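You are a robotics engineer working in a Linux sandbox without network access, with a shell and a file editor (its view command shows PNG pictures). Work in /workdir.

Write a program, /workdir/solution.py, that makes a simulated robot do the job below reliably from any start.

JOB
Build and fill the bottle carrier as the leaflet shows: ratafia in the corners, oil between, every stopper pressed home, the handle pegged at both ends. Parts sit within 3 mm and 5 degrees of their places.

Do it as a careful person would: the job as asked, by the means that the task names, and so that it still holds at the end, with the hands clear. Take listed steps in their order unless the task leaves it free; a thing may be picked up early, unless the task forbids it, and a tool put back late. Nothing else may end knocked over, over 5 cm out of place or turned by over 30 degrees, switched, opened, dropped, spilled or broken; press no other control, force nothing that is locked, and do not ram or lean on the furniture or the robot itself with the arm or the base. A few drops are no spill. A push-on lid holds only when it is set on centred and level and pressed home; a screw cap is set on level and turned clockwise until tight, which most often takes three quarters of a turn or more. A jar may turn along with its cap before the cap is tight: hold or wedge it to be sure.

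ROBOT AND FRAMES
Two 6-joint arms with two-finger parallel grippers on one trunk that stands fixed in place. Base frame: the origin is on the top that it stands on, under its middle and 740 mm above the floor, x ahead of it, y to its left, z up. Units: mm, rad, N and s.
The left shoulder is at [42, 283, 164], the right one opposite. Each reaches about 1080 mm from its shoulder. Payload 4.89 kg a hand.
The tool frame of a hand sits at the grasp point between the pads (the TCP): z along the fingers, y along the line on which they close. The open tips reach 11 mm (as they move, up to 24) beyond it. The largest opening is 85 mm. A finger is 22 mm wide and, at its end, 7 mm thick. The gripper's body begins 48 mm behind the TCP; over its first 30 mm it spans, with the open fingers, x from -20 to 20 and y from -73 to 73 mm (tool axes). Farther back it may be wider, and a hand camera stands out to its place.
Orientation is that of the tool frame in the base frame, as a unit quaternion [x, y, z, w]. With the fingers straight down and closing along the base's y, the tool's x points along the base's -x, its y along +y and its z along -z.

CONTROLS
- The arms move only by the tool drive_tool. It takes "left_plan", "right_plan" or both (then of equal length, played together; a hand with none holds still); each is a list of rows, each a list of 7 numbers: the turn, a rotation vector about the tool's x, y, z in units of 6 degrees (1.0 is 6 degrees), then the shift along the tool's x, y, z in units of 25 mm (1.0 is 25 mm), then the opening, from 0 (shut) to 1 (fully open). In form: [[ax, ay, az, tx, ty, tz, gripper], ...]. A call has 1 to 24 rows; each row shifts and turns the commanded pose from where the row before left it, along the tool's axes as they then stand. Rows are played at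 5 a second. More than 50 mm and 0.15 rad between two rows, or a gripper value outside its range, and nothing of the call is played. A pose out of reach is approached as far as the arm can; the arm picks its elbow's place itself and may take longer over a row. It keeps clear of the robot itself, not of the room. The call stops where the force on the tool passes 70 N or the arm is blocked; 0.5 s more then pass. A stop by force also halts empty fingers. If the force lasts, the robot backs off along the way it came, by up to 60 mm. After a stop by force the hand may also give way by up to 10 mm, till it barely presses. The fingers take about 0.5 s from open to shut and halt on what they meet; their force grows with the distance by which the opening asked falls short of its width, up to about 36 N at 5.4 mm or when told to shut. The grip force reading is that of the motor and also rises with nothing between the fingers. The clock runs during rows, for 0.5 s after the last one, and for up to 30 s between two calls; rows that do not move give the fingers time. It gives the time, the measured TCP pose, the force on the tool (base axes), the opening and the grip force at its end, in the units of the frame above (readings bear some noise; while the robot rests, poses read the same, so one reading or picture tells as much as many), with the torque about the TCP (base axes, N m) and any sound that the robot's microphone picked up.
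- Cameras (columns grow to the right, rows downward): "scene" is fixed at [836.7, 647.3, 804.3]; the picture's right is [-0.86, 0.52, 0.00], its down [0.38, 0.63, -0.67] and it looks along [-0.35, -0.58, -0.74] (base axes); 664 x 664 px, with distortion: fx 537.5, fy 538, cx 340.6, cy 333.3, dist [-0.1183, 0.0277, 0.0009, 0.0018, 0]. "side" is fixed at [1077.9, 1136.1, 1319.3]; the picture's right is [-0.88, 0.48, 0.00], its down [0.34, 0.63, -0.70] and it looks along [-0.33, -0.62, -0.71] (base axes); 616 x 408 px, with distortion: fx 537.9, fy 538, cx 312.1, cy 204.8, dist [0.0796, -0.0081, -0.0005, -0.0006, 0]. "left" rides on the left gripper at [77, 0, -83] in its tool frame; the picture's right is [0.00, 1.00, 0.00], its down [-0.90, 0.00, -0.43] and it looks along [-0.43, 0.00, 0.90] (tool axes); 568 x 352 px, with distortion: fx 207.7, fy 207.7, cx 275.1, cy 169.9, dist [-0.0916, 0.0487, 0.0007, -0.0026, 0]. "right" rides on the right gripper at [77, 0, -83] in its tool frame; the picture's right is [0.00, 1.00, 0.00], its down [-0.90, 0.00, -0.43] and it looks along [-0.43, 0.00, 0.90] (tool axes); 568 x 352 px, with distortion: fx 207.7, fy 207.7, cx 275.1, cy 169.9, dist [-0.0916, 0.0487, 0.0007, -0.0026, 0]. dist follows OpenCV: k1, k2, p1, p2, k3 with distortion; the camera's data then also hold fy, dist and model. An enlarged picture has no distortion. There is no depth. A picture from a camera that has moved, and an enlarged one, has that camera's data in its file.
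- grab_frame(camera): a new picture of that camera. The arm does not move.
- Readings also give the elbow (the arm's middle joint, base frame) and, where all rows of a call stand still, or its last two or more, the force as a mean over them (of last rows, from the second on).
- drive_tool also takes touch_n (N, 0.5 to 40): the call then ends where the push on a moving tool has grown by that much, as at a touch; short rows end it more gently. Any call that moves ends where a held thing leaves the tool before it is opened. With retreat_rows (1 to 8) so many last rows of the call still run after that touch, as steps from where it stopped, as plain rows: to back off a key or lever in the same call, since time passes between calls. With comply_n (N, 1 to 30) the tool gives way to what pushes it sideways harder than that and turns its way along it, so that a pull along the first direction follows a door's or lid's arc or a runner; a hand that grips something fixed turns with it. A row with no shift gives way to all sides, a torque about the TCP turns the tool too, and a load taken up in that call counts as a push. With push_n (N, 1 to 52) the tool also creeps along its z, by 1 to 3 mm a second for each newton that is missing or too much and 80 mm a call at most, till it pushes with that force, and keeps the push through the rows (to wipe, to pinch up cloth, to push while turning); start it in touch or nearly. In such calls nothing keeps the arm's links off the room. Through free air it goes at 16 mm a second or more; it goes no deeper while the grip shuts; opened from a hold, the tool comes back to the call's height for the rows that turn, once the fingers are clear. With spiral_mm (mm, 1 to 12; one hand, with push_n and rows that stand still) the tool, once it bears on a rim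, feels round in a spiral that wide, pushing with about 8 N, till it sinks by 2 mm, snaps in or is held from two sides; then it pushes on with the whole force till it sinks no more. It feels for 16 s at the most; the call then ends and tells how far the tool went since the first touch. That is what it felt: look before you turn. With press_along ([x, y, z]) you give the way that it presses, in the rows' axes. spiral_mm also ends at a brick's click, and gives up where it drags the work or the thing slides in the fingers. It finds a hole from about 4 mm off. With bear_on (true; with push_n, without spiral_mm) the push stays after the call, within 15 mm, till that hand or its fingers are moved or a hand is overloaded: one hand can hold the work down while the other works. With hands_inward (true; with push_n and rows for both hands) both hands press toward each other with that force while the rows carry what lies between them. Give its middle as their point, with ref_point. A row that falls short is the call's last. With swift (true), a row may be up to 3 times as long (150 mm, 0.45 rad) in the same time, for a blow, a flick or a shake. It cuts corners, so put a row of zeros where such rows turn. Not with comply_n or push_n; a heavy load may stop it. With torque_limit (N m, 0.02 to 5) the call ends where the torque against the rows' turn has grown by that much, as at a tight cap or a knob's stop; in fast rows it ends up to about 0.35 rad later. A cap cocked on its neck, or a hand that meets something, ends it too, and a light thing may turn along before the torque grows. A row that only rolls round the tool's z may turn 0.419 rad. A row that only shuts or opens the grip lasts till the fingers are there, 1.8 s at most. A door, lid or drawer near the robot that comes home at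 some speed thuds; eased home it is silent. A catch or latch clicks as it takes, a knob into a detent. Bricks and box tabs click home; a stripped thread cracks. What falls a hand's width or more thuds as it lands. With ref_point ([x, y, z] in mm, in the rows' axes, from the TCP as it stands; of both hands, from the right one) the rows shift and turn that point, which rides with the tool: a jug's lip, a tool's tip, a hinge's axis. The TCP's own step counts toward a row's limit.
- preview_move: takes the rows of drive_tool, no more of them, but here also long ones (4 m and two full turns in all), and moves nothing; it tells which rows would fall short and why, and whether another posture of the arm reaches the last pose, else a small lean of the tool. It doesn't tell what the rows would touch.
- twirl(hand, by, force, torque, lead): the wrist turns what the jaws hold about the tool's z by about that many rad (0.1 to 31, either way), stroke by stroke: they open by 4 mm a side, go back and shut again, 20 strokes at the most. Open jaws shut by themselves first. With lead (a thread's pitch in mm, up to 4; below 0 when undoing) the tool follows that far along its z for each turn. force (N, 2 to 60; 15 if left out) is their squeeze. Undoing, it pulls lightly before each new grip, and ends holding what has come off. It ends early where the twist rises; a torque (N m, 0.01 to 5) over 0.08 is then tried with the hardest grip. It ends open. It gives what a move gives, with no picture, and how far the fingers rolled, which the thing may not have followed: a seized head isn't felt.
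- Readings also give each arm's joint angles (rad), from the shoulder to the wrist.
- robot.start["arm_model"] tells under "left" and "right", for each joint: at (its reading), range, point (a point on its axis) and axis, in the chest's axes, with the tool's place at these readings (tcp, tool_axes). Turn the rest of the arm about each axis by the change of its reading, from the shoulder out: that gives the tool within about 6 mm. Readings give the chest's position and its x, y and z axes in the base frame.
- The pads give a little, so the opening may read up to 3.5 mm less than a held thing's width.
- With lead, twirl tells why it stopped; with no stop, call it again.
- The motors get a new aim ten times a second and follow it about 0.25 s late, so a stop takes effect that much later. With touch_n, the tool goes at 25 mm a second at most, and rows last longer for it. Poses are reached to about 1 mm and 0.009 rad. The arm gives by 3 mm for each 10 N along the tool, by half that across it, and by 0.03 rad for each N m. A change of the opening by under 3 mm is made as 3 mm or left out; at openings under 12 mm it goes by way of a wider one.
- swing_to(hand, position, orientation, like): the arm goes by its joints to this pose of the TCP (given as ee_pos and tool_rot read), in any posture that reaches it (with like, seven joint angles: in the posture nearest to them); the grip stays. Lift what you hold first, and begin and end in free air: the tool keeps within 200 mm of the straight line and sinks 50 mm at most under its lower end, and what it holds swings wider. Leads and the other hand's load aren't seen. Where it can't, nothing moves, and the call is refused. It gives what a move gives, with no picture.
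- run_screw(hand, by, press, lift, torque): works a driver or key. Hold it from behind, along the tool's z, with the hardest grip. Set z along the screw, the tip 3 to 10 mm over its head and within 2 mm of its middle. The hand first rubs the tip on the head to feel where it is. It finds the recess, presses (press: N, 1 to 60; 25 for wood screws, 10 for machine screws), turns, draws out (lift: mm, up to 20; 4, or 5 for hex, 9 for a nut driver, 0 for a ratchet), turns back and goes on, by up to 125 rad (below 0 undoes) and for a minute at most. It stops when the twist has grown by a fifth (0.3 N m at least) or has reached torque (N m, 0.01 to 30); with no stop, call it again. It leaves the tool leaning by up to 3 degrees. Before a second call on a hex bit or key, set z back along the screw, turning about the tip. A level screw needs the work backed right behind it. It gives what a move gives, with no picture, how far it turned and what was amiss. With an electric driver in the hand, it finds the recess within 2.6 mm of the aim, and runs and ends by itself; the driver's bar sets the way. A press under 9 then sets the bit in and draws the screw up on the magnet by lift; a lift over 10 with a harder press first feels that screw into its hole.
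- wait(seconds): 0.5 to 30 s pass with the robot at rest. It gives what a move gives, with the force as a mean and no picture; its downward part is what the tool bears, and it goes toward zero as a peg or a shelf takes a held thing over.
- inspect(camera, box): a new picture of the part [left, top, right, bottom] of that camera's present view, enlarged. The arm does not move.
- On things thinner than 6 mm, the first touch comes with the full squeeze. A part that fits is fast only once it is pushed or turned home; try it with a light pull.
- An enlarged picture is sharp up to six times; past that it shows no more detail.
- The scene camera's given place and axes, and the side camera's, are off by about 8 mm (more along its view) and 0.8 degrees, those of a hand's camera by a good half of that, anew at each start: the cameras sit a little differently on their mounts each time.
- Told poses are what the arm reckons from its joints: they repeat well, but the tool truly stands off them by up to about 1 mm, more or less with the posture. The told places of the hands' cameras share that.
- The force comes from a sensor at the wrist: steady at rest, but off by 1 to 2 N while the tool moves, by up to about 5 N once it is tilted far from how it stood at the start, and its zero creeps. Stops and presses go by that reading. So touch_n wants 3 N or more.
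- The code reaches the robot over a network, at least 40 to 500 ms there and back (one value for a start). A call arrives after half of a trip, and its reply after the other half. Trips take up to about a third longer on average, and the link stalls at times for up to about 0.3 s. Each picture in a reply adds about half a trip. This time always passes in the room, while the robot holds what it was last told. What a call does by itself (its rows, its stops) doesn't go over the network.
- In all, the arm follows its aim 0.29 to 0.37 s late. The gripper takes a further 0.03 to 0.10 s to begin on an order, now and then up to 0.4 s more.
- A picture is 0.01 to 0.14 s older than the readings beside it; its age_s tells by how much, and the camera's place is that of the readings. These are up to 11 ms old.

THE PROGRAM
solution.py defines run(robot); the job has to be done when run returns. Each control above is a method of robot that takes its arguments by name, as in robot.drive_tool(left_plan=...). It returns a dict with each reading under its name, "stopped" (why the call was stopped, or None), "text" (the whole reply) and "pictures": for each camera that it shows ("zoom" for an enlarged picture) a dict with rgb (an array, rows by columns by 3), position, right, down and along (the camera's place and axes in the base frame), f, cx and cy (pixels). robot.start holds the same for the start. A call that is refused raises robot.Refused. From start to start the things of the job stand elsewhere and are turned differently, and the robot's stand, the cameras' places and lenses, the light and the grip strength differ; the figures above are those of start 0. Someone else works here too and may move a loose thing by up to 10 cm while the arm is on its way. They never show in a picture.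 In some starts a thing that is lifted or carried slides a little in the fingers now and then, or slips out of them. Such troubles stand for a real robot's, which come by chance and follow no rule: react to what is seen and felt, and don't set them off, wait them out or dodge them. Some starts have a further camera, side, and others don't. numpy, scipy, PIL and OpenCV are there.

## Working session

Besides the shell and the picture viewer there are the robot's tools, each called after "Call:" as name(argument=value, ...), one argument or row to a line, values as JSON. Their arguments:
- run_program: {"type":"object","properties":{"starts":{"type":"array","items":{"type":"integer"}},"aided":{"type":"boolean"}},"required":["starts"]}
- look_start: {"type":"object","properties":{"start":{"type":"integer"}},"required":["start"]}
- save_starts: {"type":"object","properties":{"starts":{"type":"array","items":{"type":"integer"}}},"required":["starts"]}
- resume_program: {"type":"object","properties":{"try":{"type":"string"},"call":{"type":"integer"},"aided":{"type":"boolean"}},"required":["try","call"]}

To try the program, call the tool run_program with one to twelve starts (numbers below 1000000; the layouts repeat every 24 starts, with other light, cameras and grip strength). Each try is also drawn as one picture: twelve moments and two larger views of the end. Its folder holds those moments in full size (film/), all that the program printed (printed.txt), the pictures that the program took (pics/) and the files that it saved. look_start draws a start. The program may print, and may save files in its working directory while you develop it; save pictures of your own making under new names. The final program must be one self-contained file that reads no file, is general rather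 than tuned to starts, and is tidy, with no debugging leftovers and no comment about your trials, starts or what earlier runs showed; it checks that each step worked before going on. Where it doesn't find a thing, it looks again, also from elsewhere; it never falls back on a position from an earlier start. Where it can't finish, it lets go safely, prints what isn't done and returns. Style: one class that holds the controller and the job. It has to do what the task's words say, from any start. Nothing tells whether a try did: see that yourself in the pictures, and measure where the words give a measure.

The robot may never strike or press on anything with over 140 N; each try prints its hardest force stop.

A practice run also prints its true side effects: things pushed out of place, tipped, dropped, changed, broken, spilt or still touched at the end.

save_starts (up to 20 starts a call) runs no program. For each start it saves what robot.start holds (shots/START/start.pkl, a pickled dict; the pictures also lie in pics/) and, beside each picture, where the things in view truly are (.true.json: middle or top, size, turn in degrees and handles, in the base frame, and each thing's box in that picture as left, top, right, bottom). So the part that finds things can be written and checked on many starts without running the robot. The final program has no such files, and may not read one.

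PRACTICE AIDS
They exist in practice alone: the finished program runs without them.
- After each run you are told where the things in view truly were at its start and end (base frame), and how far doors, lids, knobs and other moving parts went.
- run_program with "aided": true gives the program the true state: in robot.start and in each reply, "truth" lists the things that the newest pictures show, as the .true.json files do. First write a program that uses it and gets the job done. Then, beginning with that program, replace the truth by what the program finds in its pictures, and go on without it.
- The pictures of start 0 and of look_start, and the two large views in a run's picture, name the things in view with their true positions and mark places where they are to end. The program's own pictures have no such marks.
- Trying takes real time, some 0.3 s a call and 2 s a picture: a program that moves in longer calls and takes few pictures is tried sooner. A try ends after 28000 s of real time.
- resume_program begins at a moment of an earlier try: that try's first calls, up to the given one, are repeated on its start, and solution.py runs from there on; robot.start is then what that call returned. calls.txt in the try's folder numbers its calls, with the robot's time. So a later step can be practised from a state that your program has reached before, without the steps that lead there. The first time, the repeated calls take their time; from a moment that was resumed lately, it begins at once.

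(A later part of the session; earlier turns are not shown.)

```bash
cd /workdir && cat dev/p5_*.py
```

```text
# ---------------------------------------------------------------- the controller and the job

OPEN = 85.0
HIGH = 430.0
AMPLE = 22.0
LIFT = 35.0
WIDE_BOX, PADS_BOX = (85, 0, 465, 235), (145, 150, 405, 311)
TRIES = 4
# Where a part's tip tries to enter, in rounds with a new look before each.
OFFSETS = np.array([[(0, 0), (0, 0), (0.5, 0), (-0.5, 0), (0, 0.5)], [(0, 0), (0, -0.5), (0.9, 0.4), (-0.9, -0.4), (-0.4, 0.9)],
                    [(0.4, -0.9), (1.4, 0), (-1.4, 0), (0, 1.3), (0, -1.3)]])
HOLDERS = {"long divider": "rack", "short divider": "rack", "cork": "tray", "handle": "stand"}


class Trouble(Exception):
    """A step did not work out."""


class CarrierJob:
    def __init__(self, robot):
        self.robot = robot
        self.read = robot.start
        chest = shift(*robot.start["chest position"])
        chest[:3, :3] = np.array(robot.start["chest axes"], float).T
        self.arms = {hand: self.arm_from(robot.start["arm_model"][hand], chest) for hand in HANDS}
        self.aim = {hand: self.tool(hand) for hand in HANDS}
        self.jaws = {hand: OPEN for hand in HANDS}
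        self.load = {hand: None for hand in HANDS}
        self.mount = {hand: CAMERA.copy() for hand in HANDS}
        self.lens = {hand: robot.start["pictures"][hand] for hand in HANDS}
        self.told_mount = {hand: [inv(self.tool(hand)) @ camera_pose(self.lens[hand])] for hand in HANDS}
        self.skins = {}
        self.things = []
        self.walls = walls(np.inf, True) + walls(np.inf, False)[1:]
        self.table = None
        self.carrier = None
        self.seats = seats()

    # ------------------------------------------------------------ readings

    @staticmethod
    def arm_from(model, chest):
        tool = shift(*model["tcp"])
        tool[:3, :3] = Rotation.from_matrix(np.array(model["tool_axes"], float).T).as_matrix()
        spheres = arm_spheres(model)
        return Bag(at=np.array(model["at"], float), range=np.array(model["range"], float), tool=chest @ tool,
                   points=apply(chest, model["point"]), axes=unit(np.array(model["axis"], float) @ chest[:3, :3].T),
                   links=spheres[:, 0].astype(int), middles=apply(chest, spheres[:, 1:4]), radii=spheres[:, 4])

    def tool(self, hand):
        pose = shift(*self.read[hand + "_ee_pos"])
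        pose[:3, :3] = Rotation.from_quat(self.read[hand + "_tool_rot"]).as_matrix()
        return pose

    def angles(self, hand):
        return np.array(self.read[hand + "_joint angles"], float)

    def force(self, hand):
        return np.array(self.read[hand + "_force"], float)

    def width(self, hand):
        return max(self.read[hand + "_width"], 0.0)

    @staticmethod
    def other(hand):
        return HANDS[hand == HANDS[0]]

    def all_of(self, kind, where=None):
        return [t for t in self.things if t.kind == kind and where in (None, t.where)]

    # ------------------------------------------------------------ keeping clear

    def blocks_of(self, *kinds):
        return [b for t in self.things if t.kind in kinds for b in placed(t.pose, SHAPES[t.kind].blocks)]

    def obstacles(self, skip=()):
        things = [t for t in self.things if t.where != "hand" and not any(t is s for s in skip)]
        return POST + self.walls + [b for t in things for b in placed(t.pose, SHAPES[t.kind].blocks)]

    def spheres(self, hand, angles):
        """The middles and radii of the spheres round an arm, the hand's last."""
        arm = self.arms[hand]
        poses = link_poses(arm, angles)
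        links = poses[arm.links]
        middles = (links[:, :3, :3] @ arm.middles[..., None])[..., 0] + links[:, :3, 3]
        middles = np.vstack([middles, apply(poses[-1] @ arm.tool, HAND_SPHERES[:, :3])])
        return middles, np.r_[arm.radii, HAND_SPHERES[:, 3]]

    def hand_skin(self, width):
        if round(width) not in self.skins:
            self.skins[round(width)] = skin(hand_blocks(round(width)) + CAMERA_BODY, 11)
        return self.skins[round(width)]

    def arm_room(self, hand, angles, packed, rival):
        """How near an arm's links come to the packed blocks, to its own hand and to the other arm."""
        if angles is None:
            return -np.inf
        middles, radii = self.spheres(hand, angles)
        links, last = slice(0, -len(HAND_SPHERES)), slice(-len(HAND_SPHERES) - 6, None)
        upper = np.flatnonzero(self.arms[hand].links <= 1)
        room = (distances(packed, middles[links]) - radii[links]).min()
        room = min(room, gap((middles[upper], radii[upper]), (middles[last], radii[last])))
        return room if rival is None else min(room, gap((middles, radii), rival) - 12)

    def gauge(self, hand, width, blocks, carried=None, rival=None):
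        """A function that tells how much room, up to AMPLE, the arm, the hand and its load have at a pose."""
        packed, own = pack(blocks), self.hand_skin(width)
        points = own if carried is None else np.vstack([own, carried])
        cells, cell_of = np.unique(np.round(points / 30) * 30, axis=0, return_inverse=True)

        def room(pose, angles):
            least = min(AMPLE, self.arm_room(hand, angles, packed, rival), apply(pose, own)[:, 2].min() + 6)
            close = distances(packed, apply(pose, cells)) < least + 26
            if close.any():
                near = [column[close.any(axis=1)] for column in packed]
                least = min(least, distances(near, apply(pose, points[close.any(axis=0)[cell_of.ravel()]])).min())
            return least

        return Bag(hand=hand, room=room, lowest=lambda pose: apply(pose, points)[:, 2].min(), laden=carried is not None)

    def present_gauge(self, hand):
        return self.gauge(hand, self.jaws[hand], self.obstacles(), self.carried(hand), self.rival(hand))

    def posture(self, hand, pose):
        """The joint angles for a pose, whichever way the wrist has to turn to get there."""
        arm = self.arms[hand]
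        seed = arm.at.copy()
        seed[-1] += wrap(heading_of(pose) - heading_of(arm.tool)) * np.sign(arm.axes[-1, 2])
        return follow(arm, seed, pose, unwind=True)

    def postures(self, hand, angles, poses):
        """The joint angles at poses that follow closely on one another; None from where they are out of reach."""
        for pose in poses:
            angles = None if angles is None else follow(self.arms[hand], angles, pose)
            yield angles

    def room(self, gauge, poses, enough=0.0):
        """The least room along the poses; the search ends once it is not enough."""
        least = AMPLE
        for pose, angles in zip(poses, self.postures(gauge.hand, self.posture(gauge.hand, poses[0]), poses)):
            least = min(least, gauge.room(pose, angles))
            if least <= enough:
                break
        return least

    def carried(self, hand):
        thing = self.load[hand]
        return None if thing is None else apply(thing.grip, SHAPES[thing.kind].skin)

    def rival(self, hand, pose=None):
        """The spheres round the other arm as it stands, or as it would with its tool at a pose."""
        other = self.other(hand)
        return self.spheres(other, self.angles(other) if pose is None else self.posture(other, pose))

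    def home(self, hand):
        base = self.arms[hand].points[0]
        return hand_pose([base[0] + 350, base[1] * 0.61, HIGH + 80])

    def corners(self, gauge, start, goal):
        """Poses that a way may pass: above its ends, farther out, toward the other arm, and at home."""
        base, home = self.arms[gauge.hand].points[0], self.home(gauge.hand)
        poses = [start, goal] + [home] * (not gauge.laden)
        for end in (start, goal):
            out = unit((end[:3, 3] - base) * [1, 1, 0])
            rises = [45] + [z - gauge.lowest(end) for z in (155, 210, 290) if z > gauge.lowest(end) + 10]
            asides = (0 * X, out * 110, out * 220, out * -90, Y * -120 * np.sign(base[1]))
            poses += [shift(*aside + Z * rise) @ end for rise in rises for aside in asides]
            poses.append(shift(*(home - end)[:3, 3]) @ end)
        return [Bag(pose=pose, low=gauge.lowest(pose), heading=heading_of(pose), rows=None) for pose in poses]

    def stretch(self, gauge, a, b, ends):
        """The rows from one corner to the next and by how much they lack good room; None if they are not clear."""
        if not hasattr(b, "angles"):
            b.angles = self.posture(gauge.hand, b.pose)
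            b.room = gauge.room(b.pose, b.angles)
        allowed = lambda pose, slope: min(end.room - 2 + np.linalg.norm((pose - end.pose)[:3, 3]) * slope for end in ends)
        if b.room < min(4, allowed(b.pose, 0.025)):
            return None
        spin = (b.angles[-1] - a.angles[-1]) * np.sign(self.arms[gauge.hand].axes[-1, 2])
        laps = round((spin - wrap(b.heading - a.heading)) / (2 * np.pi))
        pace = 20 if min(a.low, b.low) < 190 and apart(a.pose, b.pose) > 20 else 30 if gauge.laden else 48
        rows, lack = line(a.pose, b.pose, pace, 0.11 if gauge.laden else 0.14, laps, ease=True), 0.0
        for pose, angles in zip(rows, self.postures(gauge.hand, a.angles, rows)):
            room = gauge.room(pose, angles)
            if room < min(4, allowed(pose, 0.025)):
                return None
            lack = max(lack, min(15, allowed(pose, 0.08)) - room)
        return rows, lack

    def route(self, gauge, start, goal):
        """The rows' poses on a clear way, or None. Short ways that pass above the bottles are preferred."""
        corners = self.corners(gauge, start, goal)
        first, last = ends = corners[:2]
        for end in ends:
            end.angles = self.posture(gauge.hand, end.pose)
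            end.room = gauge.room(end.pose, end.angles)
        if last.room < 0 or first.angles is None:
            return None
        length = lambda a, b: np.linalg.norm((a.pose - b.pose)[:3, 3]) + 40 * (a is not b)
        risk = lambda a, b: apart(a.pose, b.pose) * np.interp(min(a.low, b.low), (140, 154, 209), (3, 0.5, 0))
        queue = [(0.0, 0, 0, 0.0, [])]
        while queue:
            guess, here, before, cost, rows = heapq.heappop(queue)
            corner = corners[here]
            if corner.rows is None and rows is None:
                found = self.stretch(gauge, corners[before], corner, ends)
                if found:
                    toll = 25 * found[1]
                    heapq.heappush(queue, (guess + toll, here, before, cost + toll, corners[before].rows + found[0]))
            elif corner.rows is None:
                corner.rows = rows
                if corner is last:
                    return rows
                for k, then in enumerate(corners):
                    total = cost + length(corner, then) + risk(corner, then)
                    heapq.heappush(queue, (total + 1.2 * length(then, last), k, here, total, None))
        return None

    # ------------------------------------------------------------ moving

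    def drive(self, hand, poses, width=None, **options):
        """Plays the poses as rows; returns why the robot stopped, or None."""
        if len(self.clear_part(hand, poses)) < len(poses):
            raise Trouble(f"the {hand} arm has no room for its move")
        self.jaws[hand] = self.jaws[hand] if width is None else width
        for first in range(0, len(poses), 24):
            chain = [self.aim[hand]] + poses[first:first + 24]
            steps = [step_of(inv(a) @ b) for a, b in zip(chain, chain[1:])]
            rows = [np.r_[s[3:] / (6 * DEG), s[:3] / 25, self.jaws[hand] / OPEN].tolist() for s in steps]
            self.read = self.call("drive_tool", **{hand + "_plan": rows}, **options)
            stopped = self.read["stopped"]
            self.aim[hand] = self.tool(hand) if stopped else chain[-1]
            if stopped and "row's line" in stopped:
                way = unit(chain[-1][:3, 3] - chain[0][:3, 3])
                self.aim[hand] = shift(*way * (way @ (self.tool(hand) - chain[0])[:3, 3])) @ chain[0]
            self.check_loads()
            if stopped:
                return stopped
        return None

    def call(self, control, **arguments):
        try:
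            return getattr(self.robot, control)(**arguments)
        except self.robot.Refused as refusal:
            raise Trouble(f"{control} was refused: {refusal}") from None

    def check_loads(self):
        """Notices a part that has left the fingers."""
        for hand, thing in self.load.items():
            if thing and self.width(hand) < thing.grasp.thick / 2:
                thing.where, self.load[hand] = "fixed" if thing is self.carrier else "lost", None
                self.things = [t for t in self.things if t.where != "lost"]
                raise Trouble(f"the {thing.kind} slipped out of the fingers")

    def move(self, hand, goal, width=None, pace=25.0):
        """A straight move that ends at rest in free air."""
        self.glide(hand, line(self.aim[hand], goal, pace, 0.11, ease=True), width)

    def glide(self, hand, poses, width=None, **options):
        stopped = self.drive(hand, poses + poses[-1:], width, **options)
        error = step_of(inv(self.aim[hand]) @ self.tool(hand))
        astray = np.linalg.norm(error[:3]) + 100 * np.linalg.norm(error[3:])
        self.aim[hand] = self.aim[hand] @ nudge(error * (1.0 if astray > 2.5 else 0.3))
        if stopped or astray > 15:
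            raise Trouble(f"the {hand} hand did not get where it was sent: {stopped}")

    def clear_part(self, hand, poses):
        """The first of the poses, for as long as the arm's links stay clear."""
        packed, rival, angles = pack(self.obstacles()), self.rival(hand), self.angles(hand)
        limit = min(self.arm_room(hand, angles, packed, rival), 0) - 2
        clear = [self.arm_room(hand, at, packed, rival) > limit for at in self.postures(hand, angles, poses)]
        return poses[:(clear + [False]).index(False)]

    def rise(self, hand, height):
        """Lifts a hand straight up by that much, or as far as its arm has room."""
        poses = self.clear_part(hand, line(self.aim[hand], shift(z=height) @ self.aim[hand], 15, ease=True))
        if height > 0 and poses:
            self.glide(hand, poses)

    def go(self, hand, goal, width=None, **options):
        """Takes the hand to the goal round everything known, if there is a way; returns whether there was."""
        poses = self.route(self.present_gauge(hand), self.aim[hand], goal)
        if poses:
            self.glide(hand, poses, width, **options)
        return bool(poses)

    def travel(self, hand, goal, **options):
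        if not self.go(hand, goal, **options):
            self.make_way(hand)
            if not self.go(hand, goal, **options):
                raise Trouble(f"no clear way for the {hand} hand")

    def park(self, hand):
        """Takes a hand up and aside, keeping what it holds upright; returns whether it is there."""
        goal = self.home(hand)
        if self.load[hand]:
            goal = shift(*(goal - self.aim[hand])[:3, 3]) @ self.aim[hand]
        return np.linalg.norm((goal - self.aim[hand])[:3, 3]) < 10 or self.go(hand, goal)

    def make_way(self, hand):
        """Parks the other hand; this one goes first if it has to."""
        if not self.park(self.other(hand)):
            self.park(hand)
            self.park(self.other(hand))

    def set_jaws(self, hand, width):
        self.drive(hand, [self.aim[hand]] * 3, width)

    def settle(self, hand, goal, tolerance=0.6, tip=(0, 0, 0), back=Z):
        """Corrects the aim until a point of the tool really stands as it would at the goal.

        The joints stick on small steps, so each correction comes in anew from a little way back.
        """
        for _ in range(4):
            miss = apply(goal, tip) - apply(self.tool(hand), tip)
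            twist = step_of(inv(self.tool(hand)) @ goal)[3:]
            twist *= abs(twist) > np.array([0.45, 0.45, 0.22]) * DEG
            if np.linalg.norm(miss - 0.7 * back * (back @ miss)) < tolerance and not twist.any():
                return
            gain = 1.0 if np.linalg.norm(miss) > 1.5 else 0.7
            aim = shift(*miss * gain) @ self.aim[hand] @ shift(*tip) @ turn(twist * 0.8) @ shift(*-np.array(tip))
            if self.drive(hand, line(self.aim[hand], shift(*back * 5) @ aim, 10, 0.05) + [shift(*back * 2) @ aim, aim, aim]):
                raise Trouble(f"the {hand} hand was stopped while it was aiming")

    def feel(self, hand, way, force, pace=4.0):
        """Moves by the way (base axes) until the push has grown by the force; returns whether it did."""
        stopped = self.drive(hand, line(self.aim[hand], shift(*way) @ self.aim[hand], pace), touch_n=force)
        return stopped is not None

    def spiral(self, hand, way):
        """Pushes lightly along the way and feels round until the held part sinks in."""
        along = self.aim[hand][:3, :3].T @ way
        self.drive(hand, [self.aim[hand]] * 3, push_n=8, spiral_mm=3, press_along=along.tolist())
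        self.aim[hand] = self.tool(hand)

    # ------------------------------------------------------------ looking

    def camera(self, hand):
        return self.tool(hand) @ self.mount[hand]

    def snap(self, hand, box):
        """An enlarged picture of a part of the hand camera's view."""
        picture = self.call("inspect", camera=hand, box=[int(round(v)) for v in box])["pictures"]["zoom"]
        told = camera_pose(picture)
        self.told_mount[hand].append(inv(self.tool(hand)) @ told)
        usual = CAMERA @ nudge(np.median([step_of(inv(CAMERA) @ m) for m in self.told_mount[hand]], axis=0))
        tool = told @ inv(usual)
        blockers = placed(tool, hand_blocks(self.width(hand) - 2.4 * bool(self.load[hand])))
        blockers += placed(self.tool(self.other(hand)), hand_blocks(self.width(self.other(hand))) + CAMERA_BODY)
        for side in HANDS:
            upper = np.flatnonzero(self.arms[side].links <= 1)[::2]
            middles, radii = self.spheres(side, self.angles(side))
            blockers += [(shift(*middles[k]), np.full(3, 0.85 * radii[k]), False) for k in upper]
        view = make_view(picture, tool @ self.mount[hand], blockers)
        view.hand, view.tool = hand, tool
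        return view

    def look(self, hand, points, border=8.0):
        """A picture that just holds the points, with a border (mm) round them."""
        lens = self.lens[hand]
        local = apply(inv(self.camera(hand)), points)
        local[:, 2] = np.maximum(local[:, 2], 20)
        rays = np.vstack([local + [x, y, 0] for x in (-border, border) for y in (-border, border)])
        rays = np.clip(rays[:, :2] / rays[:, 2:], -1.6, 1.6)
        k1, k2 = lens.get("dist", np.zeros(2))[:2]
        square = (rays ** 2).sum(axis=1, keepdims=True)
        pixels = rays * (1 + k1 * square + k2 * square ** 2) * lens["f"] + [lens["cx"], lens["cy"]]
        size = np.array(lens["rgb"].shape[1::-1], float)
        low, high = np.clip(pixels.min(axis=0), 0, size), np.clip(pixels.max(axis=0), 0, size)
        half = size / 2 * np.clip(((high - low) / size).max(), 1 / 5, 1)
        middle = np.clip((low + high) / 2, half, size - half)
        return self.snap(hand, np.r_[middle - half, middle + half])

    def facing(self, hand, point, distance, heading, lean, above=0.15):
        """The tool's pose from which the camera sees the point at that distance, just above its middle."""
        pose = hand_pose([0, 0, 0], heading, lean)
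        camera = pose @ self.mount[hand]
        return shift(*(point - camera[:3, :3] @ unit(Z - Y * above) * distance - camera[:3, 3])) @ pose
```

```bash
cd /workdir && sed -n 1,290p dev/p6_*.py
```

```text
    # ------------------------------------------------------------ finding the things

    def scan(self, spots_and_headings, pad_views=None):
        """Wide pictures from high above the table, by each empty hand in turn on its own side."""
        views = []
        for hand, side in zip(HANDS, SIDES):
            if self.load[hand]:
                continue
            self.make_way(hand)
            for x, y, heading in spots_and_headings:
                if self.go(hand, hand_pose([x, side * y, HIGH], side * heading * DEG), OPEN):
                    views.append(self.snap(hand, WIDE_BOX))
                    if pad_views is not None and y > 200:
                        pad_views.append(self.snap(hand, PADS_BOX))
            self.park(hand)
        return views

    def calibrate_cameras(self, views, pad_views):
        """Finds how each camera really sits on its hand."""
        own = lambda some, hand: [view for view in some if view.hand == hand]
        for view in pad_views:
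            view.blockers = []
        for hand in HANDS:
            for view in own(pad_views, hand):
                view.pose = CAMERA
            self.mount[hand] = inv(fit(PADS, np.eye(4), own(pad_views, hand), [13, 13, 13, 0, 0, 0]).pose) @ CAMERA
        for view in views + pad_views:
            view.pose = view.tool @ self.mount[view.hand]
        for carrier, _ in spots("carrier", views, TABLE, table_top(views), POST, 2):
            mounts = {hand: calibrate(self.mount[hand], own(pad_views, hand), own(views, hand), carrier) for hand in HANDS}
            if all(mount is not None for mount in mounts.values()):
                self.mount = mounts
                return True
        return False

    def take_stock(self, views):
        """Renews the list of things from wide pictures; returns whether all that is needed is there."""
        self.table = table_top(views) if self.table is None else self.table
        bases = [b for arm in self.arms.values() for b in placed(flat(*arm.points[0][:2]), [drum(85, 0, 100)])]
        for kind in ("leaflet", "carrier"):
            for pose in find(kind, views, TABLE, self.table, POST + bases, 1):
                if not self.all_of(kind):
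                    self.things.append(Bag(kind=kind, pose=pose, where="fixed"))
                for thing in self.all_of(kind, "fixed"):
                    change = yaw_of(pose) - yaw_of(thing.pose)
                    self.place(thing, pose @ turn(Z * (wrap(change, SIGNS[kind].period) - change)))
            for view in views:
                view.blockers += self.blocks_of("leaflet")
        if not self.all_of("leaflet") or not self.all_of("carrier"):
            return False
        self.carrier = self.all_of("carrier")[0]
        self.walls = walls(self.table[..., 0].max(), abs(yaw_of(self.all_of("leaflet")[0].pose)) < np.pi / 2)
        old = [t for t in self.things if t.where == "table"]
        self.things = [t for t in self.things if t.where != "table"]
        complete = True
        for kind in ("handle", "long divider", "short divider", "cork", "bottle", "peg"):
            needed = sum(seat.kind == kind for seat in self.seats) - len(self.all_of(kind))
            known = self.obstacles(skip=self.all_of(HOLDERS.get(kind))) + bases
            poses = find(kind, views, TABLE, self.table, known, needed) if needed else []
            for pose in poses:
                self.things.append(Bag(kind=kind, pose=pose, where="table", oil=kind == "bottle" and holds_oil(views, pose)))
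            for pose in poses if kind in HOLDERS else ():
                if all(apart(pose, holder.pose) > 10 for holder in self.all_of(HOLDERS[kind])):
                    self.things.append(Bag(kind=HOLDERS[kind], pose=flat(*pose[:2, 3], yaw_of(pose)), where="fixed"))
            unseen = [t for t in old if t.kind == kind and all(apart(t.pose, pose) > 15 for pose in poses)]
            self.things += unseen[:needed - len(poses)]
            complete &= len(self.all_of(kind)) == sum(seat.kind == kind for seat in self.seats)
        return complete

    def survey(self):
        """Looks the whole table over, and again from other places if something is missing."""
        first = self.carrier is None
        pad_views = [] if first else None
        views = self.scan([(430, 265, h) for h in (120, 0, -120)] + [(440, 130, h) for h in (-179, -60, 60)], pad_views)
        calibrated = not first or self.calibrate_cameras(views, pad_views)
        if calibrated and self.take_stock(views):
            return
        x = 330 if self.carrier is None else np.clip(self.carrier.pose[0, 3] + 70, 270, 540)
        views += self.scan([(x, 110, h) for h in (90, -30, -150)] + [(x, 260, h) for h in (-170, -50, 70)])
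        if calibrated or self.calibrate_cameras(views, pad_views):
            self.take_stock(views)
        if self.carrier is None:
            raise Trouble("the carrier or the leaflet was not found")

    def place(self, thing, pose):
        """Notes a thing's new pose; what sits in the carrier goes with it."""
        for inside in self.things if thing is self.carrier else ():
            if inside.where == "carrier":
                inside.pose = pose @ inv(thing.pose) @ inside.pose
        thing.pose = pose

    def in_the_way(self, thing):
        """The blocks that may hide a thing."""
        held = [b for hand in HANDS if self.load[hand] and self.load[hand] is not thing
                for b in placed(self.tool(hand) @ self.load[hand].grip, SHAPES[self.load[hand].kind].blocks)]
        return self.obstacles(skip=[thing]) + held

    def measure(self, hand, thing, span=None, view=None):
        """Fits a thing to a close picture; it must be about where it was expected."""
        part = SHAPES[thing.kind]
        view = view or self.look(hand, apply(thing.pose, part.skin), 12)
        span = HANDLING[thing.kind].loose if span is None else span
        result = fit(part, thing.pose, [view], span, blockers=self.in_the_way(thing))
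        if result.share < 0.5 or result.count < 20:
            self.things = [t for t in self.things if t is not thing or t.where != "table"]
            raise Trouble(f"the {thing.kind} is not where it should be")
        self.place(thing, result.pose)

    def measure_grip(self, hand, views):
        """Fits the held part to pictures."""
        thing, tool = self.load[hand], self.tool(hand)
        part, span = SHAPES[thing.kind], HANDLING[thing.kind].held
        pinch = apply(inv(thing.grip), [0, 0, tip_reach(self.width(hand)) - 10])
        across = apply(inv(thing.grip), Y) - apply(inv(thing.grip), 0 * Y)
        if not span[5]:
            thing.grip = thing.grip @ turn(Z * np.arctan2(-across[0], across[1]))
        for wider in (1, 2.5):
            result = fit(part, tool @ thing.grip, views, span * [wider, 1, wider, 1, wider, 1], pinch, self.obstacles(), 2500 * wider ** 2)
            if result.share > 0.45 and result.count >= 20:
                thing.grip = inv(tool) @ result.pose
                return
        raise Trouble(f"the {thing.kind} was not seen in the fingers")

    # ------------------------------------------------------------ taking

    def planning_gauge(self, hand, width, skip, carried=None):
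        """A gauge for work that is done with the other hand parked."""
        return self.gauge(hand, width, self.obstacles(skip), carried, self.rival(hand, self.home(self.other(hand))))

    def ease_of(self, gauge, pose, way):
        """How good a pose is, with the straight way from it: ample room first, then a natural posture."""
        room = self.room(gauge, [shift(*way * t) @ pose for t in (0, 0.25, 0.6, 1)], 1.0)
        if room <= 1.0:
            return -np.inf
        base, wrist = abs(self.posture(gauge.hand, pose)[[0, -1]])
        return 10 * min(room, 14) ** 0.5 - 1.5 * wrist - 8 * base - 40 * max(wrist - 2.75, 0) - 14 * tilt_of(pose)

    def holds(self, things, hands, grasps=None, pose=None):
        """The ways to take one of the things, where it is or at the pose; the easiest first."""
        found = []
        for thing, hand in ((thing, hand) for thing in things for hand in hands):
            gauges = {}
            for grasp in grasps or HANDLING[thing.kind].grasps:
                gauge = gauges[grasp.opening] = gauges.get(grasp.opening) or self.planning_gauge(hand, grasp.opening, [thing])
                at = (thing.pose if pose is None else pose) @ grasp.pose
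                found.append(Bag(ease=self.ease_of(gauge, at, Z * LIFT), hand=hand, thing=thing, grasp=grasp,
                                 grip=inv(grasp.pose), gauge=gauge, lifted=shift(z=LIFT) @ at))
        return sorted((hold for hold in found if hold.ease > -np.inf), key=lambda hold: -hold.ease)

    def can_fetch(self, hold):
        return self.route(hold.gauge, self.home(hold.hand), hold.lifted) is not None

    def can_bring(self, hold, *stops):
        """Whether the hand has a way along the stops with the thing in it."""
        gauge = self.planning_gauge(hold.hand, hold.grasp.thick, [hold.thing], apply(hold.grip, SHAPES[hold.thing.kind].skin))
        return all(self.route(gauge, a, b) for a, b in zip((hold.lifted,) + stops, stops) if not np.allclose(a, b))

    def best_target(self, hold, seat):
        """The ease of the best way round in which a held part is brought into its seat, and that place."""
        way, pose = HANDLING[seat.kind], self.carrier.pose @ seat.pose
        skip = [hold.thing, self.bottle_under(seat) if seat.kind == "cork" else None]
        gauge = self.planning_gauge(hold.hand, hold.grasp.thick + 8, skip)
        options = [(self.ease_of(gauge, pose @ spin @ inv(hold.grip), pose[:3, :3] @ way.entry), spin) for spin in way.turns]
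        for ease, spin in sorted(options, key=lambda option: -option[0])[:3]:
            stops = [pose @ shift(*off) @ spin @ inv(hold.grip) for off in (way.lookout, way.entry)]
            if ease > -np.inf and self.can_bring(hold, *stops):
                return ease, seat.pose @ spin
        return -np.inf, None

    def bottle_under(self, seat):
        return next(s.part for s in self.seats if s.kind == "bottle" and apart(s.pose, seat.pose) < 1)

    def suiting(self, seat):
        return [thing for thing in self.all_of(seat.kind, "table") if thing.oil == seat.oil]

    def choose(self, seat, things, pose=None):
        """The hold on one of the things that serves a seat best, or None."""
        def serves(hold):
            hold.ease += self.best_target(hold, seat)[0]
            return hold.ease > -np.inf and self.can_fetch(hold)

        holds = filter(serves, self.holds(things, HANDS, pose=pose))
        return max(islice(holds, 3), key=lambda hold: hold.ease, default=None)

    def pick(self, hold):
        """Looks at a thing once more, takes it and lifts it clear."""
        hand, thing, grasp = hold.hand, hold.thing, hold.grasp
        self.make_way(hand)
        if self.jaws[hand] != grasp.opening:
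            self.set_jaws(hand, grasp.opening)
        higher = [shift(z=(HANDLING[thing.kind].hover - LIFT) * share) @ hold.lifted for share in (1, 0.5)]
        if not any(self.room(hold.gauge, [hold.lifted, pose]) > 4 and self.go(hand, pose) for pose in higher):
            self.travel(hand, hold.lifted)
        self.measure(hand, thing)
        goal = thing.pose @ grasp.pose
        self.move(hand, shift(z=32) @ goal)
        self.settle(hand, shift(z=32) @ goal, 0.8)
        if self.feel(hand, -Z * 32, 6, 5):
            raise Trouble(f"the fingers met something on the way to the {thing.kind}")
        self.settle(hand, goal, 0.8)
        grip = inv(self.tool(hand)) @ thing.pose
        self.set_jaws(hand, 0)
        if not -4.2 < self.width(hand) - grasp.thick < 2.5:
            self.set_jaws(hand, grasp.opening)
            raise Trouble(f"the fingers did not close on the {thing.kind}")
        thing.grasp, thing.grip = grasp, shift(y=-(grip @ grasp.pose)[1, 3]) @ grip
        thing.where, self.load[hand] = "hand", thing
        self.move(hand, shift(z=LIFT) @ self.aim[hand], pace=12)

    def let_go(self, hand, where, width, back):
        """Opens the fingers and draws them back."""
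        thing, self.load[hand] = self.load[hand], None
        thing.where = where
        self.place(thing, self.tool(hand) @ thing.grip)
        self.set_jaws(hand, width)
        self.move(hand, shift(*back) @ self.aim[hand], pace=15)

    # ------------------------------------------------------------ making room

    def free_places(self, thing, yaws, margin):
        """Poses on the bare table, the nearest to the thing's own first."""
        blocks, points = self.obstacles([thing]), SHAPES[thing.kind].skin
        points = points[::len(points) // 400 + 1]
        arm = np.linalg.norm(points[:, :2], axis=1).max()
        steps = [(x, y, yaw) for x in range(-260, 261, 20) for y in range(-260, 261, 20) for yaw in yaws]
        for x, y, yaw in sorted(steps, key=lambda step: np.hypot(*step[:2]) + arm * abs(step[2])):
            pose = flat(thing.pose[0, 3] + x, thing.pose[1, 3] + y, yaw_of(thing.pose) + yaw, -points[:, 2].min())
            near = [b for b in blocks if apart(b[0], pose) < arm + margin + np.linalg.norm(b[1])]
            if within(self.table, pose[:2, 3]) > arm + 10 and distance_to(near + POST, apply(pose, points)).min() > margin:
                yield pose

    def set_down(self, hand, pose):
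        """Puts what the hand holds on the table, or back into its holder."""
        thing = self.load[hand]
        goal = shift(z=LIFT) @ pose @ inv(thing.grip)
        self.travel(hand, goal)
        self.settle(hand, goal)
        self.feel(hand, -Z * (LIFT + 6), 4, 3)
        if thing.kind in HOLDERS and (goal - self.tool(hand))[2, 3] < LIFT - 5:
            self.spiral(hand, -Z)
        self.let_go(hand, "fixed" if thing is self.carrier else "table", thing.grasp.opening, Z * LIFT)
        self.place(thing, flat(*thing.pose[:2, 3], yaw_of(thing.pose), pose[2, 3]))
        self.rise(hand, HANDLING[thing.kind].hover - LIFT)
        self.measure(hand, thing)

    def put_back(self):
        """Empties the hands: each part goes back to where it was taken from."""
        for hand in HANDS:
            if self.load[hand]:
                self.set_down(hand, self.load[hand].pose)

    def relocate(self, thing, grasps, places):
        """Moves a thing to the first of the places that a hand can take it to; returns whether there was one."""
        self.put_back()
        holds = list(islice(filter(self.can_fetch, self.holds([thing], HANDS, grasps)), 8))
        for pose in places if holds else ():
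            for hold in holds:
                down = pose @ hold.grasp.pose
                if self.ease_of(hold.gauge, down, Z * LIFT) > -np.inf and self.can_bring(hold, shift(z=LIFT) @ down):
                    self.pick(hold)
                    self.set_down(hold.hand, pose)
                    return True
        return False

    def imagine(self, test, carrier, full):
        """What a test gives with the carrier at that pose, full or empty, and of the loose parts only the pegs left."""
        present = self.things
        self.things = [t for t in present if t is not self.carrier and (t.where == "fixed" or t.kind == "peg")]
        self.things.append(Bag(kind="carrier", pose=carrier, where="fixed"))
        self.things += [Bag(kind=s.kind, pose=carrier @ s.pose, where="carrier") for s in self.seats[:-2] if full]
        result, self.things = test(), present
        return result

    def can_take(self, peg):
        return any(hold.ease > 8 and self.can_fetch(hold) for hold in self.holds([peg], HANDS, PEG_PINCHES))

    def make_room(self):
        """Moves the empty carrier if the hands could not get at its two ends once it is full, or at a peg beside it."""
        way = HANDLING["peg"]
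        grip = inv(way.grasps[0].pose)
        tall, low = POST + self.walls + self.blocks_of("leaflet"), self.blocks_of("rack", "tray", "stand") + POST
        gauges = [(self.gauge(hand, 30, tall, rival=self.rival(hand, self.home(self.other(hand)))),
                   self.gauge(hand, 30, low, apply(grip, SHAPES["peg"].skin))) for hand in HANDS]

        def open_end(place, margin):
            poses = [place @ shift(*off) @ inv(grip) for off in (0 * X, way.entry, (way.entry + way.lookout) / 2, way.lookout)]
            return any(self.room(wide, poses, margin) > margin and self.room(near, poses[:2]) > 3
                       and abs(self.posture(wide.hand, poses[0])[-1]) < 2.9 for wide, near in gauges)

        def will_do(carrier, margin):
```

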